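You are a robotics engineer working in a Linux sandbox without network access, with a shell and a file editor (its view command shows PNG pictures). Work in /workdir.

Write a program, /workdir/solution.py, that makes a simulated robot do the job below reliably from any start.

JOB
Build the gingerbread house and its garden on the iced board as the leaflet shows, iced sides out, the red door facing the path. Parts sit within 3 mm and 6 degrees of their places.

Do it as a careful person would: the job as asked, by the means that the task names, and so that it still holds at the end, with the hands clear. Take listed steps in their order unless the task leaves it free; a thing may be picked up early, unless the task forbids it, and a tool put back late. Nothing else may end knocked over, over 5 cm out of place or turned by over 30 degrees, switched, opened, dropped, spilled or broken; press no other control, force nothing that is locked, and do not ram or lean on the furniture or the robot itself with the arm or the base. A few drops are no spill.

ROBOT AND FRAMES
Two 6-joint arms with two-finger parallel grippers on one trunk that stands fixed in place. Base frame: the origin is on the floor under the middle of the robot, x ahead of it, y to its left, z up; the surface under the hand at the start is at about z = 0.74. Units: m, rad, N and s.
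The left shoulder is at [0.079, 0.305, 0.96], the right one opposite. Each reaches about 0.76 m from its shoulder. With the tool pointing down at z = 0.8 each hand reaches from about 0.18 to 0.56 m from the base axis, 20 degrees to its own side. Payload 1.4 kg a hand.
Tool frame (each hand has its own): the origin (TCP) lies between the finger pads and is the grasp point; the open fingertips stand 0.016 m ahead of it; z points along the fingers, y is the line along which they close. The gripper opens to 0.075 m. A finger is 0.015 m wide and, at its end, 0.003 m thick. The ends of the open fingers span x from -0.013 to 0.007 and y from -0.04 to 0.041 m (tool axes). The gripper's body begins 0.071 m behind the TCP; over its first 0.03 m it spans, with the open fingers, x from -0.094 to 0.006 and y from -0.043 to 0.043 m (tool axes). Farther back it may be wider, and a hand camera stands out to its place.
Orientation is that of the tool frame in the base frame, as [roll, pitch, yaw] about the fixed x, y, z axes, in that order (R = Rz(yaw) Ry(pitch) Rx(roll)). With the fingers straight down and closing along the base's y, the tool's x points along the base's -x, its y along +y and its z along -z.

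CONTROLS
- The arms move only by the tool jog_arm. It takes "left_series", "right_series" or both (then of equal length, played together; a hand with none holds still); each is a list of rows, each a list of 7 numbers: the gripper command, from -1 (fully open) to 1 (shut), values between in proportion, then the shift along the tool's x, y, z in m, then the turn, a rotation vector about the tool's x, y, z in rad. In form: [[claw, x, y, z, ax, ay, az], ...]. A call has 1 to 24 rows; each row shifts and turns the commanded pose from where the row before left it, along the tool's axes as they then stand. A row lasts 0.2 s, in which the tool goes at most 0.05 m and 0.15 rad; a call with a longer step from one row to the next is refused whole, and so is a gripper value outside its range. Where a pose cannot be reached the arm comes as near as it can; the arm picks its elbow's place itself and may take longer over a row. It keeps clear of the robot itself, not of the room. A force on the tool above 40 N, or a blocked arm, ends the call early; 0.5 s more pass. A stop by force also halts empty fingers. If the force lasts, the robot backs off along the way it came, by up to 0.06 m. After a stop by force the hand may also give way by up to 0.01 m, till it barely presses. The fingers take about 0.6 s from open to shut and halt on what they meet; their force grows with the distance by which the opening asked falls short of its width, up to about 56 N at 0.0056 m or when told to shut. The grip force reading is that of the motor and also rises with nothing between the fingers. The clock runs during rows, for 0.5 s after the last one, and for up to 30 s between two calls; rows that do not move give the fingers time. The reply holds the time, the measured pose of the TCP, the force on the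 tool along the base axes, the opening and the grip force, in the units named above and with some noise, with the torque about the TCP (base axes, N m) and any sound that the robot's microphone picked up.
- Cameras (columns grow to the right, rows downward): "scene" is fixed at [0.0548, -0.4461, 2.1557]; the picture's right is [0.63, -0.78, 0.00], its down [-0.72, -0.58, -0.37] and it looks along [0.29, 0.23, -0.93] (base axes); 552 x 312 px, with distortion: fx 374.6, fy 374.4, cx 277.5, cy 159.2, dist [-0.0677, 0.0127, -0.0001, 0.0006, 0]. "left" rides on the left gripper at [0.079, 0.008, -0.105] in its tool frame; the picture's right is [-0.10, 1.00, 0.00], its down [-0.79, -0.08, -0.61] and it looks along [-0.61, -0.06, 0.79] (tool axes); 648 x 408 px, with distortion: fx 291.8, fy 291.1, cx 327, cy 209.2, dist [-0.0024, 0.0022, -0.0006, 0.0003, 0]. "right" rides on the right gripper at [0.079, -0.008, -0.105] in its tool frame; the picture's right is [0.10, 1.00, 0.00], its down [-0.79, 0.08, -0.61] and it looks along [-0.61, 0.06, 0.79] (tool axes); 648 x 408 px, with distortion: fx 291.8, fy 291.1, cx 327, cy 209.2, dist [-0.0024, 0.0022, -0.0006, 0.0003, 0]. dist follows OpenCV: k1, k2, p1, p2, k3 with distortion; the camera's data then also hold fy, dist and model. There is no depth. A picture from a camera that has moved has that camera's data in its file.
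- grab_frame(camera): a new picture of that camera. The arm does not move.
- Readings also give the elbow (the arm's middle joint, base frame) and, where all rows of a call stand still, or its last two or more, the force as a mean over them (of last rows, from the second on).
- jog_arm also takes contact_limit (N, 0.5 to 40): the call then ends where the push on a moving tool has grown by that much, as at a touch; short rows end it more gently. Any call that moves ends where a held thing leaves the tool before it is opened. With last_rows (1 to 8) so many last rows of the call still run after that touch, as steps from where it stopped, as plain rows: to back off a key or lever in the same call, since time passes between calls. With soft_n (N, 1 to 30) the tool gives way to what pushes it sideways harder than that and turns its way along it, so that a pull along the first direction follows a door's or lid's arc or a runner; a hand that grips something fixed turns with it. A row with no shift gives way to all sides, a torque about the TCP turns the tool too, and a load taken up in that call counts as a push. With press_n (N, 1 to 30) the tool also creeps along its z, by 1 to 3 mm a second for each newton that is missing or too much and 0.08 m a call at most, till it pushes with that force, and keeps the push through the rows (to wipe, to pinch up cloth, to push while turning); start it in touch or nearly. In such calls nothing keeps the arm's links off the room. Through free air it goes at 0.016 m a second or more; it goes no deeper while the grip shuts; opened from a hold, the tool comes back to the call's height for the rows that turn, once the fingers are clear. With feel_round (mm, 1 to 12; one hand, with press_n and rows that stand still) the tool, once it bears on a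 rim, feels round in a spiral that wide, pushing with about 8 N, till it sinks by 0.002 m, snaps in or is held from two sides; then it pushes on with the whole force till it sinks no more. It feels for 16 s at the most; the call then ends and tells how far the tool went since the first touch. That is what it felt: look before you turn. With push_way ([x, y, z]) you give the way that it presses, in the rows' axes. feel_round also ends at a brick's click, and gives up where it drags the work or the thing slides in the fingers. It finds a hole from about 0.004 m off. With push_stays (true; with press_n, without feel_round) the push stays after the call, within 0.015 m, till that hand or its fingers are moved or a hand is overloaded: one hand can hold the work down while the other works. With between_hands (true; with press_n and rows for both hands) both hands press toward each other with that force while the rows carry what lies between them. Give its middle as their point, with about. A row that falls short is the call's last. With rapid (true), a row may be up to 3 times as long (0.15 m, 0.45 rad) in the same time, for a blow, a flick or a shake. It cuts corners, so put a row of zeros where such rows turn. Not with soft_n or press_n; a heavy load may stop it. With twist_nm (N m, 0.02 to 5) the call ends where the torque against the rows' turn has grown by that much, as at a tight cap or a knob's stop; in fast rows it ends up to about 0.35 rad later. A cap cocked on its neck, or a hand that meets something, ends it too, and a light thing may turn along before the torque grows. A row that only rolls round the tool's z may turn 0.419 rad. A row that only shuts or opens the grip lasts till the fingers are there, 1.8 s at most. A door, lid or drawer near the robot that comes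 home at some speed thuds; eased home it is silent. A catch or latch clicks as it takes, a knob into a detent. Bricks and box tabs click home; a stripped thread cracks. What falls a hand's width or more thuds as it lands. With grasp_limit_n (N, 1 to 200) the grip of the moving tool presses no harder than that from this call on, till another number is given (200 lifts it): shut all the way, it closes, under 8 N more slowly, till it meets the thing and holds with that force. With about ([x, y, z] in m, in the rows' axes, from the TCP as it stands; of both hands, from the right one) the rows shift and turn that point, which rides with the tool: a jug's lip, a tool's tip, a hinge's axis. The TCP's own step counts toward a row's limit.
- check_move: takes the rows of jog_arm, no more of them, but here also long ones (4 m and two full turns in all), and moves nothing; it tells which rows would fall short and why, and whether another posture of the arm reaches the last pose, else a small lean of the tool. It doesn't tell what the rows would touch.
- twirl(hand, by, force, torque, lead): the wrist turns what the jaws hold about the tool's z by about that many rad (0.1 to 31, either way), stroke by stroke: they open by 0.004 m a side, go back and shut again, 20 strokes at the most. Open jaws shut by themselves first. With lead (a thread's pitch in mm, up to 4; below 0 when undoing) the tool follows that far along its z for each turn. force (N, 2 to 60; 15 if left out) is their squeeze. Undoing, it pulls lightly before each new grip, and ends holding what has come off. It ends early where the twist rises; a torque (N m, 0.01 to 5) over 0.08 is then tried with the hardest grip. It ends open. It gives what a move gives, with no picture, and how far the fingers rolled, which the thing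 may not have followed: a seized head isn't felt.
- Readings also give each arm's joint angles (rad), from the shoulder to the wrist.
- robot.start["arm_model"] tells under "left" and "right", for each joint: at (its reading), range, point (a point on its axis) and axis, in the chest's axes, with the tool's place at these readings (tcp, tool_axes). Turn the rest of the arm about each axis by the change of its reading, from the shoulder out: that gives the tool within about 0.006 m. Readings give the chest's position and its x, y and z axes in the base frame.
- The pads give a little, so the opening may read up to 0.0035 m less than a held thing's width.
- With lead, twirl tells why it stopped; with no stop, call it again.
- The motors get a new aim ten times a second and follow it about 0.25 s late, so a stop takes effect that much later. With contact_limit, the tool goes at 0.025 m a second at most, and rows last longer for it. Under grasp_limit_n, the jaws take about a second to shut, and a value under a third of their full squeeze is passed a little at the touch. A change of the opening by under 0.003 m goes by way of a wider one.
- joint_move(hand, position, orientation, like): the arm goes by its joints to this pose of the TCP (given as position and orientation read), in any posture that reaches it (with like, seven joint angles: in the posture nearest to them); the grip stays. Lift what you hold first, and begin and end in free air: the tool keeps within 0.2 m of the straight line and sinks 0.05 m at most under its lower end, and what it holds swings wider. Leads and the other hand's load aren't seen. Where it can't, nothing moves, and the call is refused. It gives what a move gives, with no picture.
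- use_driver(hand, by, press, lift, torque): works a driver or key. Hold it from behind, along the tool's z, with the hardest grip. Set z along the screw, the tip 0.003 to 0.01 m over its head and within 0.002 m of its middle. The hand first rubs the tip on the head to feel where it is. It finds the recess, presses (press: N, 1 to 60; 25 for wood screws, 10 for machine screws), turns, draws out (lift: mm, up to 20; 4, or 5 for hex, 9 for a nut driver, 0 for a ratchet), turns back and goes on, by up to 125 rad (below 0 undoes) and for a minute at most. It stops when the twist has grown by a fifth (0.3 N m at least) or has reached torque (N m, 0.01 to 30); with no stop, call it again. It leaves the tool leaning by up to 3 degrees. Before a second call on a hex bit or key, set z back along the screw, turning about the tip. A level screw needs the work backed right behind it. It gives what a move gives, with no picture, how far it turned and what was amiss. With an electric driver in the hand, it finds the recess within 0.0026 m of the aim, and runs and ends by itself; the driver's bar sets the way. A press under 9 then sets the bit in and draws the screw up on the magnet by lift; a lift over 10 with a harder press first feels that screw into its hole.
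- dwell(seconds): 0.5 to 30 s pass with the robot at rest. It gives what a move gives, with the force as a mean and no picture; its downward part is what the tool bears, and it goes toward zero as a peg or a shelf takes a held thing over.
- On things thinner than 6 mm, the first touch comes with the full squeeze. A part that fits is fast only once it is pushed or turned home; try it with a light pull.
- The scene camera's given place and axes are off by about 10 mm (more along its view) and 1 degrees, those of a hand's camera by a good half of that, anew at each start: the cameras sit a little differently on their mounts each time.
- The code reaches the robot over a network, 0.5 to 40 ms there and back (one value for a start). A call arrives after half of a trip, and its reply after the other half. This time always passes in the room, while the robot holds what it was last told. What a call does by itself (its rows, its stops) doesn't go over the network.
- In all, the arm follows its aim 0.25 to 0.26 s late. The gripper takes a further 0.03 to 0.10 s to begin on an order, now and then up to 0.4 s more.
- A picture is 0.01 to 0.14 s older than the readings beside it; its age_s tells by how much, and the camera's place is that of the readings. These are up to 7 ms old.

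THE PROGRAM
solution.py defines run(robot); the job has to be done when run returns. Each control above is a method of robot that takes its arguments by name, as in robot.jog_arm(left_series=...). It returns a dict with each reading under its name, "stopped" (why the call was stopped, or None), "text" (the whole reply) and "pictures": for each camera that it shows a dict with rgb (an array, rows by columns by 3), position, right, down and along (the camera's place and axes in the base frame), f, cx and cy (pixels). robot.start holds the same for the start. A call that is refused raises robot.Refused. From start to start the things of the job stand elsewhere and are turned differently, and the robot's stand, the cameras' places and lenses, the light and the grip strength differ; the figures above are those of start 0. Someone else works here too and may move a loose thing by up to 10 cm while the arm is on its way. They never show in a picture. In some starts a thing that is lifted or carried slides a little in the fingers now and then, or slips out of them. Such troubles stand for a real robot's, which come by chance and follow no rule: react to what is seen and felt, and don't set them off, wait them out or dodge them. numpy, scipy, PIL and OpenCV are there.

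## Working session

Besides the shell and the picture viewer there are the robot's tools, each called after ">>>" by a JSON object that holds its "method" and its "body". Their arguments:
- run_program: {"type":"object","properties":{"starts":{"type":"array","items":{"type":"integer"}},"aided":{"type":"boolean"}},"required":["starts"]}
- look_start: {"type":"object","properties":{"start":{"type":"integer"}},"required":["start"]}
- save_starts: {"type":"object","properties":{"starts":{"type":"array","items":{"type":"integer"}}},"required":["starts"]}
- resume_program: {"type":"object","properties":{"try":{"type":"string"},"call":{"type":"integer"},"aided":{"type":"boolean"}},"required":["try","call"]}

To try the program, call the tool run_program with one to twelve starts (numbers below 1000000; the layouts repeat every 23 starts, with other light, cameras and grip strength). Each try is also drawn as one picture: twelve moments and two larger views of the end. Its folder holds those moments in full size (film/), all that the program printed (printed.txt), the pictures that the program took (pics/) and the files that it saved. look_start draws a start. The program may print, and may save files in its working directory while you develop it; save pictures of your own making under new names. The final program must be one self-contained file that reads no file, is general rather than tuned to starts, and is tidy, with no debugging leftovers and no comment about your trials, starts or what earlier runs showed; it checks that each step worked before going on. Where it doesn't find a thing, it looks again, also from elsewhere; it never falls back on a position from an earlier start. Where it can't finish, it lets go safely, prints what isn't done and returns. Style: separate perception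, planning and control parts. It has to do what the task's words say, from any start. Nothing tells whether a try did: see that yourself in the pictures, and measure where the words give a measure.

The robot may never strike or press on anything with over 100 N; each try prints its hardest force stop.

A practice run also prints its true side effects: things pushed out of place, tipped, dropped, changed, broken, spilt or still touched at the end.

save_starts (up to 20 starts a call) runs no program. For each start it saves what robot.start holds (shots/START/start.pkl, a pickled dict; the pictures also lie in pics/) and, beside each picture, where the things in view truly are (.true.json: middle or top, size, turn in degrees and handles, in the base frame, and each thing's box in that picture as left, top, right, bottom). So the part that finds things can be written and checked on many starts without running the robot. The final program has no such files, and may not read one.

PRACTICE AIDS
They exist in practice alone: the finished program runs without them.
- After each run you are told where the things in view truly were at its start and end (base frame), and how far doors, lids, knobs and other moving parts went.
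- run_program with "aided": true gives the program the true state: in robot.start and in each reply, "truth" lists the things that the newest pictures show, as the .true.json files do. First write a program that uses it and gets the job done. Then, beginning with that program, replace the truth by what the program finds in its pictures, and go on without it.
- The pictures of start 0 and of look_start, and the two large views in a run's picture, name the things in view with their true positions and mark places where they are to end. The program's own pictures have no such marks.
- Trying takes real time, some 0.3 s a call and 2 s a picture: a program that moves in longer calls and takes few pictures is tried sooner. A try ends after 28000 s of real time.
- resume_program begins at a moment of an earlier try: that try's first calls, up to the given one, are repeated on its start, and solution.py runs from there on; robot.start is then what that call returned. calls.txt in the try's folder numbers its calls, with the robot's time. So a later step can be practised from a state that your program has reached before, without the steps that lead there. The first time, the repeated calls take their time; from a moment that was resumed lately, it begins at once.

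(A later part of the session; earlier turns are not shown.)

```bash
cd /workdir; cat src/40_vision.py
```

```text
# ============================================================================
# Perception: draw the model, and move it until its edges meet the picture's
# ============================================================================

NEAR = 0.01
HIDDEN = list(PAINT).index("hidden")
TABLE = list(PAINT).index("table")
COLOURS = np.array(list(PAINT.values()), np.float32)


def spread(counts):
    """For runs of the given lengths: each item's run, and its place in it."""
    run = np.repeat(np.arange(len(counts)), counts)
    return run, np.arange(len(run)) - (np.cumsum(counts) - counts)[run]


def clip_near(starts, ends, owners):
    """Cut the faces' edges off at the camera's near plane."""
    keep = (starts[:, 2] > NEAR) | (ends[:, 2] > NEAR)
    starts, ends, owners = starts[keep], ends[keep], owners[keep]
    swap = (starts[:, 2] <= NEAR)[:, None]
    starts, ends = np.where(swap, ends, starts), np.where(swap, starts, ends)
    cut = np.flatnonzero(ends[:, 2] <= NEAR)
    if len(cut) == 0:
        return starts, ends, owners
    a, b = starts[cut], ends[cut]
    ends[cut] = a + (b - a) * ((NEAR - a[:, 2]) / (b[:, 2] - a[:, 2]))[:, None]
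    anchor = np.zeros((owners.max() + 1, 3))
    anchor[owners[cut]] = ends[cut]
    return np.r_[starts, ends[cut]], np.r_[ends, anchor[owners[cut]]], np.r_[owners, owners[cut]]


def rasterise(starts, ends, owners, planes, lens, size):
    """Index of the nearest face at each pixel; face 0 is the backdrop."""
    width, height = size
    starts, ends, owners = clip_near(starts, ends, owners)
    a, b = (p[:, :2] / p[:, 2:] * lens[:2] + lens[2:] for p in (starts, ends))
    top = np.clip(np.ceil(np.minimum(a[:, 1], b[:, 1])), 0, height).astype(int)
    bottom = np.clip(np.ceil(np.maximum(a[:, 1], b[:, 1])), 0, height).astype(int)
    edge, step = spread(bottom - top)
    row, a, b = top[edge] + step, a[edge], b[edge]
    cross = a[:, 0] + (row - a[:, 1]) / (b[:, 1] - a[:, 1]) * (b[:, 0] - a[:, 0])
    column = np.clip(np.ceil(cross), 0, width).astype(np.int64)
    order = np.sort((owners[edge].astype(np.int64) << 24) | (row << 12) | column)
    face, row, left = order[::2] >> 24, (order[::2] >> 12) & 4095, order[::2] & 4095
    length = (order[1::2] & 4095) - left
    plane = planes[face]
    nearness = (plane[:, 0] * (left - lens[2]) / lens[0]
                + plane[:, 1] * (row - lens[3]) / lens[1] + plane[:, 2])
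    first = ((np.clip(nearness, 0, 200) * 2 ** 30).astype(np.int64) << 16) | face
    slope = (np.clip(plane[:, 0] / lens[0], -200, 200) * 2 ** 30).astype(np.int64) << 16
    before = np.cumsum(length) - length
    count = np.arange(length.sum())
    keys = np.repeat(first - slope * before, length) + np.repeat(slope, length) * count
    buffer = np.zeros(width * height, np.int64)
    np.maximum.at(buffer, np.repeat(row * width + left - before, length) + count, keys)
    return (buffer & 65535).astype(np.int32).reshape(height, width)


def scaled_lens(lens, scale):
    return np.r_[lens[:2] * scale, (lens[2:] + 0.5) * scale - 0.5]


class Drawing:
    """The bodies as a camera would see them, drawn at twice the resolution."""

    def __init__(self, view, shrink):
        to_camera = inverse(view.camera.pose)
        self.lens = scaled_lens(view.lens, 1 / shrink)
        self.size = (view.size[0] // shrink, view.size[1] // shrink)
        up = to_camera[:3, 2]
        planes = [[up / (up @ apply(to_camera, (0, 0, TABLE_Z)))]]
        paints, bodies, rises = [[TABLE]], [[-1]], [[1.0]]
        starts, ends, owners, total = [], [], [], 1
        for index, body in enumerate(view.bodies):
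            shape, pose = body.shape, to_camera @ body.pose
            normals = shape.normals @ pose[:3, :3].T
            reach = np.sum(normals * apply(pose, shape.centres), axis=1)
            shown = (reach < -1e-5)[shape.owners]
            starts.append(apply(pose, shape.starts[shown]))
            ends.append(apply(pose, shape.ends[shown]))
            owners.append(shape.owners[shown] + total)
            planes.append(normals / np.minimum(reach, -1e-5)[:, None])
            paints.append(shape.paints)
            bodies.append(np.full(len(reach), index))
            rises.append(normals @ up)
            total += len(reach)
        self.planes, self.paints, self.bodies, self.rises = map(
            np.concatenate, (planes, paints, bodies, rises))
        self.faces = rasterise(
            *map(np.concatenate, (starts, ends, owners)), self.planes,
            scaled_lens(self.lens, 2), (2 * self.size[0], 2 * self.size[1]))

    def paint(self, photo, learn):
        """Colour the faces; with learn, as their insides look in the photo."""
        light = np.interp(self.rises, (-1, 0, 1), (0.35, 0.62, 1.0))
        colours = COLOURS[self.paints] * light[:, None]
        if learn:
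            faces = self.faces.astype(np.float32)
            kernel = np.ones((7, 7), np.uint8)
            inside = (cv2.erode(faces, kernel) == cv2.dilate(faces, kernel))[::2, ::2]
            face, seen = self.faces[::2, ::2][inside], photo[inside]
            area = np.bincount(face, minlength=len(colours))[:, None]
            sums = np.stack([np.bincount(face, seen[:, c], len(colours)) for c in range(3)], 1)
            weight = np.sqrt(area) * (self.paints != HIDDEN)[:, None]
            gain = (((sums / np.maximum(area, 1) * weight).sum(axis=0) + 1)
                    / ((colours * weight).sum(axis=0) + 1))
            self.gain = np.clip(gain, 0.5, 1.6)
            colours = colours * self.gain
            trust = np.where(np.abs(sums - area * colours).max(axis=1, keepdims=True)
                             < 90 * area, 1.0, 0.0)
            colours = (sums * trust + 4 * colours) / (area * trust + 4)
        picture = colours.astype(np.float32)[self.faces]
        return cv2.resize(picture, self.size, interpolation=cv2.INTER_AREA)

    def rays(self):
        """Each pixel's line of sight, and the inverse depth of what it meets."""
        grid = np.stack(np.meshgrid(*map(np.arange, self.size)), axis=-1) - 0.25
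        rays = np.dstack([(grid - self.lens[2:]) / self.lens[:2], np.ones(grid.shape[:2])])
        return rays, np.sum(rays * self.planes[self.faces[::2, ::2]], axis=2)

    def nearest_face(self, pixels, normals):
        """The face in front at each edge pixel, and its point in the camera's axes."""
        rays = np.c_[(pixels - self.lens[2:]) / self.lens[:2], np.ones(len(pixels))]
        best, face = np.full(len(pixels), 0.2), np.zeros(len(pixels), int)
        for side in (-1.0, 0.0, 1.0):
            fine = np.rint((pixels + side * normals) * 2 + 0.5).astype(int)
            here = self.faces[fine[:, 1], fine[:, 0]]
            nearness = np.sum(self.planes[here] * (rays + np.c_[
                side * normals / self.lens[:2], np.zeros(len(pixels))]), axis=1)
            closer = (nearness > best) & (here > 0)
            best, face = np.where(closer, nearness, best), np.where(closer, here, face)
        return face, rays / best[:, None]


class View:
    """A picture freed of distortion, with its camera and the bodies it may show."""

    def __init__(self, picture, camera, bodies):
        self.camera, self.bodies = camera, list(bodies)
        self.lens = np.array([picture["f"], picture.get("fy", picture["f"]),
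                              picture["cx"], picture["cy"]], float)
        fx, fy, cx, cy = self.lens
        matrix = np.array([[fx, 0, cx], [0, fy, cy], [0, 0, 1]])
        rgb = np.asarray(picture["rgb"], np.float32)
        self.size = (rgb.shape[1], rgb.shape[0])
        maps = cv2.initUndistortRectifyMap(
            matrix, np.asarray(picture.get("dist", np.zeros(5)), float), None, matrix,
            self.size, cv2.CV_32FC1)
        self.photo = cv2.remap(rgb, *maps, cv2.INTER_CUBIC, borderMode=cv2.BORDER_REPLICATE)

    def but(self, **changes):
        view = copy.copy(self)
        vars(view).update(changes)
        return view

    def shrunk(self, shrink):
        size = (self.size[0] // shrink, self.size[1] // shrink)
        return cv2.resize(self.photo[:size[1] * shrink, :size[0] * shrink], size,
                          interpolation=cv2.INTER_AREA)

    def project(self, points):
        seen = apply(inverse(self.camera.pose), points)
        return seen[..., :2] / np.maximum(seen[..., 2:], NEAR) * self.lens[:2] + self.lens[2:]


def edge_pixels(picture, allowed):
    """Ridge pixels of the colour gradient, thinned out, with their normals."""
    gx, gy = (cv2.Sobel(picture, cv2.CV_32F, dx, 1 - dx, scale=0.125) for dx in (1, 0))
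    xx, xy, yy = (cv2.transform(g, np.ones((1, 3))) for g in (gx * gx, gx * gy, gy * gy))
    strength = np.sqrt(xx + yy)
    rows, columns = np.nonzero((strength > 7) & allowed)
    xx, xy, yy = (cv2.blur(g, (3, 3))[rows, columns] for g in (xx, xy, yy))
    angle = 0.5 * np.arctan2(2 * xy, xx - yy)
    normals = np.c_[np.cos(angle), np.sin(angle)]
    dx, dy = np.rint(normals).astype(int).T
    here = strength[rows, columns]
    keep = ((here >= strength[rows + dy, columns + dx]) & (here > strength[rows - dy, columns - dx])
            & (np.hypot(xx - yy, 2 * xy) > 0.6 * (xx + yy)))
    rows, columns, normals = rows[keep], columns[keep], normals[keep]
    pick = np.unique((rows // 3) * 1000 + columns // 3, return_index=True)[1]
    return np.c_[columns[pick], rows[pick]].astype(float), normals[pick]


def unshaded(picture):
    """Shadows change brightness but not hue, so brightness is made to count less."""
    return cv2.transform(np.log(np.maximum(picture, 0) + 30), 260 * (np.eye(3) - 0.2))


def slopes(picture, pixels, normals, reach):
    """Colour gradient along each normal, in steps of half a pixel."""
    along = np.arange(-2 * reach - 1, 2 * reach + 2) / 2
    total = 0
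    for side in (-0.8, 0.8):
        base = pixels + side * normals[:, ::-1] * (1, -1)
        grid = (base[:, None] + along[None, :, None] * normals[:, None]).astype(np.float32)
        total = total + cv2.remap(picture, grid, None, cv2.INTER_LINEAR,
                                  borderMode=cv2.BORDER_REPLICATE)
    return (total[:, 2:] - total[:, :-2]) / 2


class Edges:
    """Model edges in one view, each with its likeness to the photo along its normal."""

    WINDOW = 3

    def __init__(self, view, wanted, shrink, reach=0, learn=False):
        drawing, photo = Drawing(view, shrink), view.shrunk(shrink) if reach else None
        model = cv2.GaussianBlur(drawing.paint(photo, learn), (0, 0), 0.9)
        is_wanted = np.array([body in wanted for body in view.bodies] + [False])
        coarse = drawing.faces[::2, ::2]
        allowed = cv2.dilate(is_wanted[drawing.bodies][coarse].astype(np.uint8), np.ones((3, 3))) > 0
        allowed &= cv2.dilate((drawing.paints == HIDDEN)[coarse].astype(np.uint8), np.ones((7, 7))) == 0
        allowed[:4], allowed[-4:], allowed[:, :4], allowed[:, -4:] = False, False, False, False
        pixels, normals = edge_pixels(model, allowed)
        face, points = drawing.nearest_face(pixels, normals)
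        keep = is_wanted[drawing.bodies[face]]
        self.view, self.shrink, self.reach, self.lens = view, shrink, reach, drawing.lens
        self.pixels, self.normals, self.points = pixels[keep], normals[keep], points[keep]
        self.bodies = drawing.bodies[face[keep]]
        self.likeness = np.zeros((0, 4 * reach + 1))
        if len(self.pixels) and reach:
            self.likeness = self.compare(unshaded(model), unshaded(cv2.GaussianBlur(photo, (0, 0), 0.6)))

    def compare(self, model, photo):
        pattern = slopes(model, self.pixels, self.normals, self.WINDOW)
        seen = slopes(photo, self.pixels, self.normals, self.WINDOW + self.reach)
        taper = np.hanning(pattern.shape[1] + 4)[2:-2].astype(np.float32)
        windows = np.lib.stride_tricks.sliding_window_view
        product = np.einsum("nsck,nkc->ns", windows(seen, len(taper), axis=1),
                            pattern * taper[:, None])
        own = (np.sum(pattern ** 2, axis=2) @ taper)[:, None]
        other = windows(np.sum(seen ** 2, axis=2), len(taper), axis=1) @ taper
        return product / np.sqrt(own * (other + 0.06 * own + 20) + 1e-6)

    def pull(self, pose):
        """Shift of each edge along its normal, if it were nudged along with this frame."""
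        x, y, z = self.points.T
        nx, ny = (self.normals * self.lens[:2]).T
        to_frame = inverse(pose) @ self.view.camera.pose
        force = np.c_[nx / z, ny / z, -(nx * x + ny * y) / z ** 2] @ to_frame[:3, :3].T
        return np.c_[force, np.cross(apply(to_frame, self.points), force)]

    def jacobian(self, free):
        """Shift of each edge along its normal for a nudge of each free body."""
        columns = []
        for body in free:
            carried = np.array([other.rides_on(body) for other in self.view.bodies], float)
            sign = carried[self.bodies] - self.view.camera.rides_on(body)
            columns.append(self.pull(body.pose) * sign[:, None])
        return np.hstack(columns)

    def information(self, bodies, pose):
        """What the edges of these bodies tell about a nudge of them all."""
        rows = (self.pull(pose) * np.sqrt(self.worth())[:, None])[self.of(bodies)]
        return rows.T @ rows

    def of(self, bodies):
        return np.array([body in bodies for body in self.view.bodies])[self.bodies]

    def worth(self):
        """Each edge's weight; the many edges of one body share their errors."""
        return 2.0 / (1 + np.bincount(self.bodies)[self.bodies] / 40)

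    def found(self):
        middle = 2 * self.reach
        return self.likeness[:, middle - 2:middle + 3].max(axis=1) > 0.7


class Belief:
    """The joint uncertainty of all that is estimated; each thing holds its own mean."""

    def __init__(self):
        self.slots = {}
        self.covariance = np.zeros((0, 0))

    def rows(self, things):
        return np.concatenate([self.slots[thing] for thing in things])

    def about(self, things):
        rows = self.rows(things)
        return self.covariance[np.ix_(rows, rows)]

    def doubt(self, thing, sigma, pivot=None):
        """Forget what was learnt of a thing and give it this uncertainty."""
        if thing not in self.slots:
            self.slots[thing] = len(self.covariance) + np.arange(len(sigma))
            self.covariance = np.pad(self.covariance, (0, len(sigma)))
        self.covariance[self.slots[thing]] = self.covariance[:, self.slots[thing]] = 0
        self.loosen(thing, sigma, pivot)

    def loosen(self, thing, sigma, pivot=None):
        """Add uncertainty, in the thing's own axes or in those of a pivot's pose."""
        rows, root = self.slots[thing], np.diag(sigma)
        if pivot is not None:
            local = inverse(thing.pose) @ pivot
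            axes = local[:3, :3]
            root = np.block([[axes, np.cross(local[:3, 3], axes.T).T], [0 * axes, axes]]) @ root
        self.covariance[np.ix_(rows, rows)] += root @ root.T

    def predict(self, thing, sources, gain, noise):
< truncated lines 303-322 >
...ovariance)
    root = root @ np.linalg.svd(jacobian @ root, full_matrices=False)[2][:7].T
    soft = cv2.GaussianBlur(cv2.dilate(merit.astype(np.float32), np.ones((1, 3))), (9, 1), 1.6)
    soft = np.pad(soft - 0.7 * soft.mean(axis=1, keepdims=True), ((0, 0), (1, 1)))
    rows = np.arange(len(merit))[:, None]
    best = np.zeros(root.shape[1])
    for scale in (1.0, 1.0, 1.0, 0.5, 0.3, 0.15):
        draws = best + scale * rng.standard_normal((300, len(best)))
        draws[0] = best
        moves = (jacobian @ centre)[:, None] + (jacobian @ root) @ draws.T
        index = np.clip(np.rint(2 * (moves + reach)).astype(int) + 1, 0, soft.shape[1] - 1)
        best = draws[np.argmax(soft[rows, index].sum(axis=0) - 0.5 * np.sum(draws ** 2, axis=1))]
    return centre + root @ best


def solve_step(edge_sets, free, centre, covariance, search):
    """One nudge of all free bodies; returns it with its covariance."""
    information = np.linalg.inv(covariance)
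    jacobian = np.vstack([edges.jacobian(free) for edges in edge_sets])
    likeness = np.vstack([edges.likeness for edges in edge_sets])
    worth = np.concatenate([edges.worth() for edges in edge_sets])
    if len(likeness) < 5:
        return centre, covariance
    reach = edge_sets[0].reach
    merit = np.clip(likeness, 0, 1) ** 3
    step = best_guess(merit, jacobian, centre, covariance, reach) if search else 0 * centre
    before, here, after = likeness[:, :-2], likeness[:, 1:-1], likeness[:, 2:]
    peak = np.where((here > before) & (here >= after) & (here > 0.5), merit[:, 1:-1], 0)
    place = (np.arange(1, likeness.shape[1] - 1) - 2 * reach
             + 0.5 * (after - before) / np.maximum(2 * here - before - after, 1e-6)) / 2
    rows = np.arange(len(likeness))
    for width in (3.0, 2.2, 1.6, 1.2, 1.0, 0.8, 0.8):
        miss = place - (jacobian @ step)[:, None]
        weights = peak / (1 + (miss / width) ** 2) ** 2
        choice = weights.argmax(axis=1)
        weight = weights[rows, choice] * worth
        hessian = information + (jacobian * weight[:, None]).T @ jacobian
        step = np.linalg.solve(hessian, information @ centre
                               + jacobian.T @ (weight * np.where(weight > 0, place[rows, choice], 0)))
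    return step, np.linalg.inv(hessian)


def uncertain(belief, views, wanted):
    """The estimated bodies on which the wanted ones' places in the views depend."""
    ends = list(wanted) + [view.camera for view in views]
    return [thing for thing in belief.slots if any(end.rides_on(thing) for end in ends)]


# Stages of a fit: shrink factor, reach in pixels, search, learn the colours.
ROUGH = ((4, 12, True, False), (2, 6, False, False), (1, 4, False, True), (1, 3, False, True))
NORMAL = ((2, 8, True, False), (1, 4, False, True), (1, 3, False, True))
FINE = ((1, 6, True, True), (1, 3, False, True))


class Fit:
    """The poses at which the wanted bodies match all the views; accept() adopts them."""

    def __init__(self, belief, views, wanted, stages=NORMAL):
        self.belief, self.views = belief, views
        self.free = uncertain(belief, views, wanted)
        means = [body.local for body in self.free]
        for shrink, reach, search, learn in stages:
            self.edges = [Edges(view, wanted, shrink, reach, learn) for view in views]
            centre = np.concatenate([offset(b.local, mean) for b, mean in zip(self.free, means)])
            step, self.covariance = solve_step(
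                self.edges, self.free, centre, belief.about(self.free), search)
            for body, part in zip(self.free, step.reshape(-1, 6)):
                body.move(part)
        self.step = np.concatenate([offset(mean, b.local) for b, mean in zip(self.free, means)])
        for body, mean in zip(self.free, means):
            body.local = mean

    def accept(self):
        self.belief.update(self.free, self.step, self.covariance)

    def finds(self, bodies):
        """Which of the bodies' edges were found: by the hand that holds them, and by others."""
        own, fair = [np.zeros(0, bool)], [np.zeros(0, bool)]
        for edges in self.edges:
            held = all(body.parent is edges.view.camera.parent for body in bodies)
            (own if held else fair).append(edges.found()[edges.of(bodies)])
        return np.concatenate(own), np.concatenate(fair)

    def agreement(self, bodies):
        """Number of the bodies' edges in sight, and the share of them that was found.

        A hand's own camera sees its load only edge-on, so another view counts first."""
        own, fair = self.finds(bodies)
        found = fair if len(fair) >= 40 else np.r_[own, fair]
        return len(found), found.sum() / max(len(found), 1)

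    def merit(self, bodies):
        own, fair = self.finds(bodies)
        return np.sum(fair - 0.4) + 0.5 * np.sum(own - 0.4)


def hues(colours, brightness=0.1):
    red, green, blue = np.moveaxis(np.log(np.maximum(colours, 0) + 25), -1, 0)
    return np.stack([red - green, blue - green, brightness * (red + green)], axis=-1).astype(np.float32)


class Ground:
    """A view spread out over the table, for finding things that lie anywhere on it."""

    LOW, HIGH = np.array([0.1, -0.8]), np.array([0.95, 0.8])

    def __init__(self, view, cell):
        self.view, self.cell = view, cell
        grid = self.grid(self.LOW, self.HIGH)
        pixels = view.project(grid).astype(np.float32)
        free = (Drawing(view, 1).faces[::2, ::2] == 0).astype(np.uint8)
        self.valid = cv2.remap(cv2.erode(free, np.ones((5, 5))), pixels, None,
                               cv2.INTER_NEAREST).astype(np.float32)
        colours = self.features(view.photo, pixels)
        greens = colours[(self.valid > 0) & (colours[..., 0] < -0.12)]
        table = np.median(greens, axis=0) if len(greens) else 0
        self.colours = (colours - table).astype(np.float32) * self.valid[..., None]

    def grid(self, low, high):
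        x, y = np.meshgrid(*(np.arange(a, b, self.cell) for a, b in zip(low, high)))
        return np.stack([x, y, np.full(x.shape, TABLE_Z + 0.015)], axis=-1)

    @staticmethod
    def features(picture, pixels):
        flat = cv2.remap(picture, pixels, None, cv2.INTER_LINEAR, borderMode=cv2.BORDER_REPLICATE)
        return hues(cv2.GaussianBlur(flat, (0, 0), 1.0), 0.2)

    def likeness(self, body, members, radius):
        """For each cell, how like the body in its present turn the things there are."""
        middle, eye = body.pose[:3, 3], self.view.camera.pose[:3, 3]
        along = (middle - eye) / norm(middle - eye)
        right = np.cross(along, (0.01, 0, 1))
        right /= norm(right)
        camera = Body("", local=frame(eye, np.c_[right, np.cross(along, right), along]))
        focus = 45 * norm(middle - eye) / radius
        view = self.view.but(camera=camera, bodies=members, size=(128, 128),
                             lens=np.array([focus, focus, 64, 64]))
        drawing = Drawing(view, 1)
        half = int(radius / self.cell)
        pixels = view.project(self.grid(middle[:2] - half * self.cell,
                                        middle[:2] + (half + 0.5) * self.cell)).astype(np.float32)
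        pattern = self.features(drawing.paint(None, False), pixels)
        pattern -= self.features(np.tile(COLOURS[TABLE], (2, 2, 1)), pixels)
        shape = cv2.remap((drawing.faces[::2, ::2] > 0).astype(np.uint8), pixels, None, cv2.INTER_NEAREST)
        mask = cv2.dilate(shape, np.ones((9, 9))).astype(np.float32)

        def overlap(field, kernel):
            return cv2.filter2D(field, -1, kernel.astype(np.float32), borderType=cv2.BORDER_CONSTANT)

        own = np.sum(pattern ** 2, axis=2)
        product = sum(overlap(self.colours[..., c], pattern[..., c]) for c in range(3))
        return 2 * product / (overlap(np.sum(self.colours ** 2, axis=2), mask)
                              + 0.8 * overlap(self.valid, own) + 0.2 * own.sum() + 1e-6)

    def peaks(self, body, members, radius, yaws, count, within=np.inf):
        """The likeliest poses of the body, turned by one of the yaws and shifted."""
        home, scores = body.local, []
        for yaw in yaws:
            body.local = frame(home[:3, 3], rot((0, 0, yaw)) @ home[:3, :3])
            scores.append(self.likeness(body, members, radius))
        body.local = home
        cells = self.grid(self.LOW, self.HIGH)[..., :2]
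        best = np.where(np.linalg.norm(cells - home[:2, 3], axis=2) < within, np.max(scores, axis=0), 0)
        found = []
        for _ in range(count):
            cell = np.unravel_index(best.argmax(), best.shape)
            yaw = yaws[np.argmax([score[cell] for score in scores])]
            found.append((best[cell], frame(np.r_[cells[cell], home[2, 3]], rot((0, 0, yaw)) @ home[:3, :3])))
            best[np.linalg.norm(cells - cells[cell], axis=2) < 0.6 * radius] = 0
        return found

    def candidates(self, body, members, radius, yaws):
        """Search all the table, then again near each find, from where it looks different."""
        home, found = body.local, []
        for _, pose in self.peaks(body, members, radius, yaws[::2], 3):
            body.local = frame(pose[:3, 3], home[:3, :3])
            found += self.peaks(body, members, radius, yaws, 1, 0.6 * radius)
        body.local = home
        return sorted(found, key=lambda find: -find[0])


@functools.lru_cache(maxsize=None)
def patches(shape):
    """Small patches all over a shape: their middles, their normals times area, their hues."""
    extent, parts = np.ptp(shape.corners, axis=0), []
    cell = min(np.sqrt(extent[0] * extent[2] / 130), 0.006)
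    size = 4 * int(extent.max() / cell + 3)
    for axes in [turn(x=k * 90 * DEG) for k in range(4)] + [turn(y=k * 90 * DEG) for k in (-1, 1)]:
        camera = Body("", local=shifts(shape.middle) @ axes @ shift(z=-2.0))
        drawing = Drawing(types.SimpleNamespace(
            camera=camera, bodies=[Body("", shape)], size=(size, size),
            lens=np.array([8 / cell, 8 / cell, size / 2, size / 2])), 1)
        (rays, nearness), faces = drawing.rays(), drawing.faces[::2, ::2]
        solid = (faces > 0)[..., None]
        fields = np.dstack([rays / np.maximum(nearness, 0.1)[..., None], COLOURS[drawing.paints[faces]], solid])
        sums = (fields * solid).reshape(size // 4, 4, size // 4, 4, 7).mean(axis=(1, 3)).reshape(-1, 7)
        sums = sums[sums[:, 6] > 0.3]
        means = sums / sums[:, 6:]
        parts.append(np.c_[apply(camera.pose, means[:, :3]), np.outer(sums[:, 6], -axes[:3, 2]) * cell ** 2,
                           hues(0.65 * means[:, 3:6])])
    return np.split(np.concatenate(parts).astype(np.float32), 3, axis=1)


class Surprise:
    """What a view shows that the model does not explain, for finding a piece by its colours."""

    SPREAD = 0.16

    def __init__(self, view, piece):
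        view = view.but(bodies=[body for body in view.bodies if body is not piece])
        drawing, photo = Drawing(view, 2), view.shrunk(2)
        model = drawing.paint(photo, True)
        seen, expected = (hues(cv2.GaussianBlur(p, (0, 0), 1.0) / drawing.gain) for p in (photo, model))
        surprise = cv2.erode(self.distance(seen, expected).clip(0, 2.5), np.ones((3, 3)))
        self.rays, nearness = drawing.rays()
        self.fields = np.dstack([seen, surprise, nearness]).astype(np.float32)
        self.to_camera, self.lens = inverse(view.camera.pose), drawing.lens.astype(np.float32)

    def distance(self, hue, other):
        return np.sum((hue - other) ** 2, axis=-1) / self.SPREAD ** 2

    def at(self, points):
        """Hue and surprise at points in the camera's axes, and whether they are in sight."""
        depth = np.maximum(points[..., 2], NEAR)
        u, v = ((points[..., k] / depth * self.lens[k] + self.lens[2 + k] + 0.5).astype(np.int32) for k in (0, 1))
        height, width = self.fields.shape[:2]
        fields = self.fields[v.clip(0, height - 1), u.clip(0, width - 1)]
        in_sight = (u >= 0) & (u < width) & (v >= 0) & (v < height) & (fields[..., 4] * (depth - 0.006) < 1)
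        return fields[..., :3], fields[..., 3], in_sight & (depth > 0.04)

    def blobs(self, shape, count=2):
        """Points on the known things, behind the largest surprises in the colours of a piece."""
        hue, surprise, nearness = np.split(self.fields, (3, 4), axis=2)
        points = apply(inverse(self.to_camera), self.rays / np.maximum(nearness, 0.8))
        on_table = np.all((points > np.r_[Ground.LOW, 0.7]) & (points < np.r_[Ground.HIGH, 0.9]), axis=2)
        unlike = np.min([self.distance(hue, own) for own in patches(shape)[2][::8]], axis=0)
        weights = (on_table * np.maximum(surprise[..., 0] - unlike - 0.7, 0))
        chosen = np.flatnonzero(weights)
        if len(chosen) == 0:
            return []
        points, weights = points.reshape(-1, 3)[chosen], (weights / nearness[..., 0] ** 2).ravel()[chosen]
        seeds, radius, found = points[::len(points) // 300 + 1], 0.5 * np.ptp(shape.corners, axis=0).max(), []
        near = np.linalg.norm(seeds[:, None] - points, axis=2) < radius
        while len(found) < count and weights.any():
            members = near[np.argmax(near @ weights)]
            found.append(np.average(points[members], axis=0, weights=weights[members] + 1e-9))
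            weights = weights * ~members
        return found

    def score(self, shape, poses):
        """For each pose, how much of the surprise a piece there would explain."""
        middles, areas, own = patches(shape)
        poses, scores = (self.to_camera @ poses).astype(np.float32), []
        areas = areas * np.sum(poses[0, :3, 3] ** 2)
        for part in np.array_split(poses, len(poses) // 300 + 1):
            axes = part[:, :3, :3].transpose(0, 2, 1)
            points = middles @ axes + part[:, None, :3, 3]
            facing = np.maximum(-np.sum((areas @ axes) * points, axis=2), 0) / np.sum(points ** 2, axis=2) ** 1.5
            hue, surprise, in_sight = self.at(points)
            scores.append(np.sum(facing * in_sight * (surprise - self.distance(hue, own).clip(0, 4)), axis=1))
        return np.concatenate(scores)


def hunt(surprises, shape, poses, pivot, sigma, count=3):
    """The few poses, near the given ones, at which a piece best explains the surprises."""
    rng = np.random.default_rng(0)
    for scale, keep in ((1.0, 24), (0.6, 12), (0.35, 6), (0.2, count), (0, count)):
        scores = sum(surprise.score(shape, poses) for surprise in surprises)
        corners, best = poses[:, :3, :3] @ shape.corners.T + poses[:, :3, 3:], []
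        while len(best) < keep and np.isfinite(scores).any():
            best.append(scores.argmax())
            scores[np.abs(corners - corners[best[-1]]).max(axis=(1, 2)) < 0.008] = -np.inf
        if scale:
            steps = np.r_[np.zeros((1, 6)), scale * sigma * rng.standard_normal((60, 6))]
            poses = np.concatenate([pivot @ nudges(steps) @ inverse(pivot) @ pose for pose in poses[best]])
    return poses[best]
```

```bash
cd /workdir; cat dev/hooks.py dev/x1.py dev/build.py dev/replay.py dev/lib.py dev/layouts.py tmp/k8.py dev/sub.py dev/path.py
```

```text
# ---- development hooks (not part of the final program) ----
import pickle,time,zlib,base64,traceback
np.set_printoptions(precision=2,suppress=True,linewidth=190)
class Spy:
    def __init__(s,robot):
        s.robot=robot;s.start=robot.start;s.Refused=robot.Refused;s.n=0;s.log=[];s.truth=robot.start.get('truth');s.pics=0;s.t=0
    def __getattr__(s,name):
        f=getattr(s.robot,name)
        def call(**kw):
            s.n+=1;r=f(**kw)
            if r.get('truth'): s.truth=r['truth']
            s.t=r.get('time',s.t)
            k={a:b for a,b in r.items() if a!='pictures'}
            k['pictures']={c:{a:b for a,b in p.items() if a!='rgb'} for c,p in (r.get('pictures') or {}).items()}
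            for c,p in (r.get('pictures') or {}).items(): p['call']=s.n+CALL0;p['cam']=c;s.pics+=1
            s.log.append((name,kw,k))
            if r.get('stopped'): print('  !! call',s.n+CALL0,'STOPPED',r['stopped'])
            for line in r.get('text','').split('\n'):
                if any(w in line.lower() for w in ('sound','heard','thud','click','crack','short','reach','clear')) and name!='check_move': print('  !! call',s.n+CALL0,line[:300])
            return r
        return call
CALL0=0;SPY=None;B=None;FITS=[];STATES={}
def all_bodies(W): return [W.overhead,W.board,W.leaflet]+W.racks+W.pieces+[b for a in W.arms for b in [a.tool,a.camera]+a.fingers]
def get_state(B):
    W=B.world;L=all_bodies(W);T=L+[a.flaws for a in W.arms];ix=lambda b:None if b is None else T.index(b)
    plain=lambda o:{k:copy.deepcopy(v) for k,v in vars(o).items() if isinstance(v,(np.ndarray,float,int,bool,np.floating))}
    return dict(bodies=[(b.local.copy(),ix(b.parent)) for b in L],unknown=[ix(b) for b in W.unknown],slots=[(ix(t),r) for t,r in W.belief.slots.items()],cov=W.belief.covariance.copy(),
      arms=[(plain(a),a.flaws.values.copy(),ix(a.held),plain(B.drives[a])) for a in W.arms],places=[ix(p.piece) for p in W.places])
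def set_state(B,S):
    W=B.world;L=all_bodies(W);T=L+[a.flaws for a in W.arms];at_=lambda i:None if i is None else T[i]
    for b,(l,p) in zip(L,S['bodies']): b.local=l.copy();b.parent=at_(p)
    W.unknown=[T[i] for i in S['unknown']];W.belief.slots={T[i]:r for i,r in S['slots']};W.belief.covariance=S['cov'].copy()
    for a,(p,f,h,d) in zip(W.arms,S['arms']): vars(a).update(copy.deepcopy(p));a.flaws.values=f.copy();a.held=at_(h);vars(B.drives[a]).update(copy.deepcopy(d))
    for p,i in zip(W.places,S['places']): p.piece=at_(i)
def mark(tag='',quiet=False):
    STATES[SPY.n+CALL0]=get_state(B)
    if not quiet: print('== call %d t=%.0f real=%.0f %s'%(SPY.n+CALL0,SPY.t,time.time()-T0,tag),flush=True)
_V=View.__init__
def _vi(s,picture,camera,bodies): _V(s,picture,camera,bodies);s.call=(picture.get('call',0),camera.name.split()[0])
View.__init__=_vi
_F=Fit.__init__;STAGE={ROUGH:'R',NORMAL:'N',FINE:'F'}
def _fi(s,belief,views,wanted,stages=NORMAL):
    L=all_bodies(B.world) if B else None
    if B: S=get_state(B);S['cov']=S['cov'][np.triu_indices(len(S['cov']))].astype(np.float32)
    if B: FITS.append(dict(state=S,views=[v.call for v in views],wanted=[L.index(b) for b in wanted],stages=stages))
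    _F(s,belief,views,wanted,stages)
    if not B: return
    ag=['%s %d/%.2f'%(b.name,*s.agreement([b])) for b in wanted if s.agreement([b])[0]>10]
    mv=['%s %.1f/%.0f'%(b.name,norm(p[:3])*1e3,norm(p[3:])*1e3) for b,p in zip(s.free,s.step.reshape(-1,6)) if norm(p[:3])>7e-4 or norm(p[3:])>0.012]
    LAST[0]=('   fit%d %s %s: %s | %s'%(len(FITS)-1,STAGE.get(stages,'?'),' '.join('%d%s'%(c,n[0]) for c,n in FITS[-1]['views']),', '.join(ag),', '.join(mv)))
    if VERBOSE: print(LAST[0])
Fit.__init__=_fi
LAST=[''];_M=Eyes.match
def _ma(s,*a,**k):
    r=_M(s,*a,**k)
    if not r: print('   REJECTED' if VERBOSE else 'REJ'+LAST[0])
    return r
Eyes.match=_ma
_G=Drive.glide
def _gl(s,*goals,**k):
    goal=goals[-1];e0=goal[:3,3]-s.arm.tool.pose[:3,3];q0=s.arm.joints;want=s.arm.solve(goal)-s.arm.solve(s.arm.tool.pose)
    r=_G(s,*goals,**k);e=s.arm.tool.pose[:3,3]-goal[:3,3]
    if VERBOSE>1: print('   glide%d %s by %s left %s rot %.0f | dq %s miss %s'%(SPY.n+CALL0,s.arm.name[0],np.round(e0*1e3,1),np.round(e*1e3,1),norm(offset(goal,s.arm.tool.pose)[3:])*1e3,np.round(want*1e3).astype(int),np.round((s.arm.joints-q0-want)*1e3).astype(int)))
    return r
Drive.glide=_gl
def _note(s,word,m):
    arm=next((a for a in s.world.arms if a.held),None)
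    c=m.mean(axis=0)*1e3;d=(m[-1]-m[0])*500
    print(' %s%s(%.1f %.1f %.1f%s)'%(word[0] if word!='placed' else word,SPY.n+CALL0 if word!='hover' else '',*c,'' if norm(d)<.5 else ' ~%.1f'%norm(d)),end='\n' if word=='placed' else '' if word!='peck' else 'F%.0f'%norm(SPY.log[-1][2][arm.name+'_force']))
Builder.note=_note
_P=Drive.pinch
def _pi(s,w):
    r=_P(s,w)
    if not r or w>0.011 or not 3.5<s.arm.squeeze<11: print('   %d pinch %s %.1f -> %.1f mm %.1f N'%(SPY.n+CALL0,s.arm.name,w*1e3,s.arm.opening*1e3,s.arm.squeeze))
    return r
Drive.pinch=_pi
def _wrap(name):
    f=getattr(Builder,name)
    def g(s,*a):
        if name in('take','hand_over','insert'): print(' > %s %.1f %s'%(name,s.route.cost,' '.join(desc(*h) for h in s.route.holds[(name!='take'):3 if name=='take' else 2])))
        else: print(' > %s %s'%(name,a[0].name if a else ''))
        try: return f(s,*a)
        finally: mark('',True)
    setattr(Builder,name,g)
for _n in ('take','hand_over','insert','search','locate','inspect','adjust'): _wrap(_n)
_T=Eyes.track
def _tr(s,views,piece,*a):
    l0=piece.local;n=len(FITS);r=_T(s,views,piece,*a);d=offset(inverse(l0),inverse(piece.local))*1e3
    if not r: print('   TRACK FAILED',LAST[0])
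    elif norm(d[:3])>3 or norm(d[3:])>60: print('   SLID fit%d'%n,np.round(d).astype(int))
    return r
Eyes.track=_tr
_CH=Builder.inspect
def _ch(s):
    had=[p for p in s.world.places if p.piece];_CH(s)
    print('   misses',' '.join('%s(%.1f %.1f %.1f)'%(p.name,*p.miss(p.piece)*1e3) for p in s.world.places if p.piece))
    for p in had:
        if not p.piece: print('   UNPLACED',p.name,LAST[0])
Builder.inspect=_ch
_RV=Eyes.review
def _rv(s,views):
    r=_RV(s,views)
    if not r or min(r.values())<0.55: print('   REVIEW',LAST[0])
    return r
Eyes.review=_rv
VERBOSE=1;STATE=None
def desc(a,g):
    P=g.poses;v=lambda x:''.join('%+d'%round(10*c) for c in x);return '%s(w%.0f %.0f,%.0f z%s y%s c%.1f)'%(a.name[0],g.widths*1e3,P[0,3]*1e3,P[2,3]*1e3,v(P[:3,2]),v(P[:3,1]),g.costs)
def run(robot):
    global SPY,B,T0
    T0=time.time();SPY=Spy(robot)
    import sys,io
    out=sys.stdout;buf=sys.stdout=io.StringIO()
    try: _run(robot)
    finally:
        sys.stdout=out;t=buf.getvalue();open('notes.txt','w').write(t)
        keep=[l[:150] for l in t.split('\n') if any(w in l for w in ('Trying','SLID','UNPLACED','MISSING','!!','Error','end;','FAILED'))]
        print('\n'.join(keep[:6]+keep[6:][-5:]))
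def _run(robot):
    global B
    if STATE:
        SPY.start,state=pickle.loads(zlib.decompress(base64.b64decode(STATE)));SPY.t=robot.start.get('time',0)
        for p in SPY.start['pictures'].values(): p['rgb']=np.zeros(p['rgb'],np.uint8)
    START=dict(SPY.start,pictures={c:dict(p,rgb=p['rgb'].shape) for c,p in SPY.start['pictures'].items()})
    B=Builder(SPY)
    if STATE: set_state(B,state)
    try: main(B)
    except Exception: print(traceback.format_exc())
    mark('end; pictures %d'%SPY.pics)
    print('MISSING',B.undone(),'cpu %.0f'%time.process_time())
    open('log.pkl','wb').write(zlib.compress(pickle.dumps(dict(log=SPY.log,fits=FITS,states=STATES,call0=CALL0,start=START))))
_RL=Builder.release
def _rl(s,seating): _RL(s,seating);mark(seating.place.name)
Builder.release=_rl

def main(B):
    if STATE: B.survey=lambda:None
    B.build();B.tidy_up()
VERBOSE=0
"""build.py EXPERIMENT [TRY CALL] : writes solution.py with hooks; build.py final"""
import sys,glob,pickle,zlib,base64
s=''.join(open(f).read() for f in sorted(glob.glob('/workdir/src/*.py')))
if sys.argv[1]!='final':
    s+=open('/workdir/dev/hooks.py').read()+open('/workdir/dev/'+sys.argv[1]+'.py').read()
    if len(sys.argv)>2:
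        L=pickle.loads(zlib.decompress(open('/workdir/runs/%s/log.pkl'%sys.argv[2],'rb').read()));c=int(sys.argv[3])
        st=L.get('start')
        if st is None:
            st=pickle.load(open('/workdir/shots/%s/start.pkl'%sys.argv[2].split('start')[1],'rb'))
            for p in st['pictures'].values(): p['rgb']=p['rgb'].shape
        s+='\nCALL0=%d\nSTATE=%r\n'%(c,base64.b64encode(zlib.compress(pickle.dumps((st,L['states'][c])))).decode())
compile(s,'solution.py','exec');open('/workdir/solution.py','w').write(s);print(len(s.split('\n')),'lines')
"""Offline: restore a run's fit and draw it.  exec(open('dev/replay.py').read()); R=Replay('025')"""
exec(open('/workdir/dev/lib.py').read())
sys.path.insert(0,'/workdir/dev')
import zlib
from pic import pics_of
_h=open('/workdir/dev/hooks.py').read()
exec(_h[_h.index('def all_bodies'):_h.index('def mark')])
_PL=[]
class Replay:
    def __init__(s,run):
        s.dir,s.L,s.P=pics_of(run);st=copy.deepcopy(s.L['start'])
        for c,p in st['pictures'].items():
            f=s.dir+'/pics/000_%s.png'%c
            p['rgb']=cv2.imread(f)[:,:,::-1].copy() if _g.glob(f) else np.zeros(p['rgb'],np.uint8)
        class R: start=st
        s.B=Builder(R);s.W=s.B.world
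    def reply(s,call): return s.L['log'][call-1-s.L['call0']][2]
    def view(s,call,cam=None):
        W=s.W
        if call==0:
            cam=cam or 'scene';p=s.B.start['pictures'][cam]
        else:
            name,kw,k=s.L['log'][call-1-s.L['call0']];cam=kw['camera']
            p=dict(k['pictures'][cam],rgb=cv2.imread(s.P[call])[:,:,::-1].copy())
        return View(p,{'scene':W.overhead,'left':W.arms[0].camera,'right':W.arms[1].camera}[cam],W.bodies())
    def at(s,call): set_state(s.B,s.L['states'][call])
    def before_fit(s,i):
        f=s.L['fits'][i];S=dict(f['state']);c=S['cov']
        if c.ndim==1:
            n=int((np.sqrt(8*len(c)+1)-1)/2);M=np.zeros((n,n));M[np.triu_indices(n)]=c;S['cov']=M+M.T-np.diag(M.diagonal())
        set_state(s.B,S);L=all_bodies(s.W)
        return [s.view(*v) for v in f['views']],[L[k] for k in f['wanted']],f['stages']
    def fit(s,i):
        V,wanted,stages=s.before_fit(i);F=Fit(s.W.belief,V,wanted,stages);F.accept();return F
def crop(I,box,scale=1):
    x0,y0,x1,y1=[int(v*scale) for v in box];return I[y0:y1,x0:x1]
def photo(v):
    I=np.clip(v.photo,0,255).astype(np.uint8)[:,:,::-1];return np.ascontiguousarray(I[::-1,::-1] if v.size[0]>600 else I)
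def outline(v,s=4,bodies=None):
    """photo enlarged, with the model's face borders"""
    w=v.but(lens=scaled_lens(v.lens,s/2),size=(v.size[0]*s//2,v.size[1]*s//2));D=Drawing(w,1);F=D.faces
    I=cv2.resize(np.clip(v.photo,0,255).astype(np.uint8)[:,:,::-1],None,fx=s,fy=s,interpolation=cv2.INTER_CUBIC)
    key=D.bodies[F]*100+D.paints[F]
    e=np.zeros(F.shape,bool);e[1:]|=key[1:]!=key[:-1];e[:,1:]|=key[:,1:]!=key[:,:-1]
    I[e]=(0.4*I[e]+0.6*np.array([255,255,0])).astype(np.uint8)
    return np.ascontiguousarray(I[::-1,::-1]) if v.size[0]>600 else I
import glob as _g,pickle,json,time,sys
import os
if os.path.exists("/workdir/tmp/a.png"): os.remove("/workdir/tmp/a.png")
for _f in sorted(_g.glob('/workdir/src/*.py')): exec(compile(open(_f).read(),_f,'exec'))
np.set_printoptions(precision=3,suppress=True,linewidth=170)
sys.path.insert(0,'/workdir/tmp')
from mont import mont
def overlay(e,s=2):
    v=e.view;I=cv2.resize(np.clip(v.photo,0,255).astype(np.uint8)[:,:,::-1],None,fx=s,fy=s,interpolation=cv2.INTER_CUBIC)
    for p,o in zip(e.pixels,e.found() if len(e.pixels) else []):
        q=(p+.5)*s*e.shrink-.5
        cv2.circle(I,(int(q[0]*8),int(q[1]*8)),int(3*s),(0,255,0) if o else (255,0,255),-1,cv2.LINE_AA,3)
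    return np.ascontiguousarray(I[::-1,::-1]) if v.size[0]>600 else I
def synth(v,learn=True):
    I=np.clip(Drawing(v,1).paint(v.photo,learn),0,255).astype(np.uint8)[:,:,::-1]
    return np.ascontiguousarray(I[::-1,::-1] if v.size[0]>600 else I)
def start_of(n): return pickle.load(open(f'/workdir/shots/{n}/start.pkl','rb'))
def truth_of(n):
    T={}
    for f in _g.glob(f'/workdir/shots/{n}/pics/*.true.json'):
        for t in json.load(open(f))['things']:
            for k,m in (('iced house board','board'),('wall panel rack','panel rack'),('garden piece rack','garden rack')):
                if t['name']==k: T[m]=(t['centre'][0],t['centre'][1],t['yaw'])
    return T
BOARDS={}
def true_world(n):
    st=start_of(n);W=World(st);T=truth_of(n);F=pickle.load(open('/workdir/tmp/found_all.pkl','rb'))[n]
    for r in W.racks: x,y,a=T[r.name];r.local=shift(x,y,RACK_Z)@turn(z=a*DEG)
    err=np.mean([F[r.name][:2,3]-r.local[:2,3] for r in W.racks if r.name in F],axis=0)
    if 'board' in T: b=T['board'][:2]
    else:
        b=F['board'][:2,3]-err if 'board' in F else np.array([0.555,-0.05])
        b=(0.505+round((b[0]-0.505)/0.05)*0.05,round(b[1]/0.05)*0.05)
    W.board.local=shift(*b,BOARD_Z)@FACING
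    W.unknown=[]
    if 'leaflet' in F: W.leaflet.local=shift(*(-err),0)@F['leaflet']
    else: W.unknown=[W.leaflet]
    return W
exec(open('/workdir/dev/lib.py').read());exec(open('/workdir/dev/layouts.py').read())
PL=None;thin=sys.argv[1]=='thin'
for n in map(int,sys.argv[2:]):
    W=true_world(n)
    if PL is None:
        PL=Planner(W)
        if thin: PL.grasps={k:g[g.widths<0.012] for k,g in PL.grasps.items()}
    PL.world=W;line=[];t=time.time()
    for pl in W.places:
        P=[p for p in W.pieces if p.name==pl.kind and p.parent is not W.board]
        R=min((PL.route(p,pl,[(a,PL.takes(a,p,PL.way_out(p))) for a in W.arms]) for p in P),key=lambda r:r.cost);p=R.piece
        line.append('%4.1f:%-7s'%(R.cost,''.join(a.name[0].upper() if g.widths>0.012 else a.name[0] for a,g in R.holds)));p.parent=W.board;p.local=pl.pose
    print('%2d'%n,W.board.pose[:2,3],*[l[:9] for l in line],'%.0fs'%(time.time()-t),flush=True)
def sub(f,a,b):
    import glob
    f=glob.glob('/workdir/src/%s*'%f)[0] if f[0].isdigit() else f
    s=open(f).read();assert s.count(a)==1,(f,a[:60],s.count(a));open(f,'w').write(s.replace(a,b))
"""path.py RUN statecall call : commanded rows of a call, with the gap to the things"""
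exec(open('/workdir/dev/replay.py').read())
R=Replay(sys.argv[1]);R.at(int(sys.argv[2]));W=R.W;c=int(sys.argv[3])
n,kw,k=R.L['log'][c-1];arm=W.arms['right_series' in kw];rows=kw[arm.name+'_series']
pose=R.B.drives[arm].command;print('joints',np.round(arm.joints,2))
for r in rows:
    pose=pose@nudge(np.array(r[1:]));q=arm.read_joints(pose);b=arm.boxes(q)
    g=[(round(float(b.gap(t.shape.boxes.at(t.pose)))*1e3),t.name) for t in W.things() if t is not arm.held]
    print(np.round(arm.frames(q)[-1][:3,3]*1e3).astype(int),np.round(q,2),min(g))
print(k['text'][:700])
```

```bash
cd /workdir; grep -n -B6 -A3 "no free way" runs/041_start44/notes.txt | cut -c1-220 | head -60; ls runs/041_start44; python3 - <<'E'
import pickle,zlib
L=pickle.loads(zlib.decompress(open('runs/041_start44/log.pkl','rb').read()));print(list(L['states'])[-20:])
E
```

```text
64- > take 0.9 r(w8 8,60 z-7+0-7 y+0+10+0 c0.3)
65- > insert 0.4 
66- s466(0.8 -1.0 19.8) p467(0.4 -0.2 4.4)F1 p468(-0.0 -0.1 -0.4)F2 s470(0.2 -0.1 -0.3) placed474(0.8 0.2 -0.4)
67-== call 474 t=750 real=690 right cane
68- > take 0.6 r(w7 0,55 z-3+0-10 y+0-10+0 c0.3)
69- > insert 0.3 
70:Trying again: no free way for the right arm.
71- > insert 0.3 
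72:Trying again: no free way for the right arm.
73- > insert 0.3 
74:Trying again: no free way for the right arm.
75- > insert 0.3 
76:Trying again: no free way for the right arm.
77- > insert 0.3 
78:Trying again: no free way for the right arm.
79- > insert 0.3 
80:Trying again: no free way for the right arm.
81- > insert 0.3 
82:Trying again: no free way for the right arm.
83- > insert 0.3 
84:Trying again: no free way for the right arm.
85- > insert 0.1 
86- s503(-1.5 0.2 21.1) p504(-0.9 0.8 6.3)F1 p505(-0.9 1.1 0.9)F4 s507(-0.2 0.2 0.3)== call 509 t=803 real=740 tall tree
87-== call 512 t=814 real=746 end; pictures 169
calls.txt
film
film.png
log.pkl
notes.txt
pics
printed.txt
solution.py
[264, 288, 302, 332, 379, 410, 425, 445, 459, 474, 488, 490, 491, 492, 493, 494, 495, 496, 509, 512]
```

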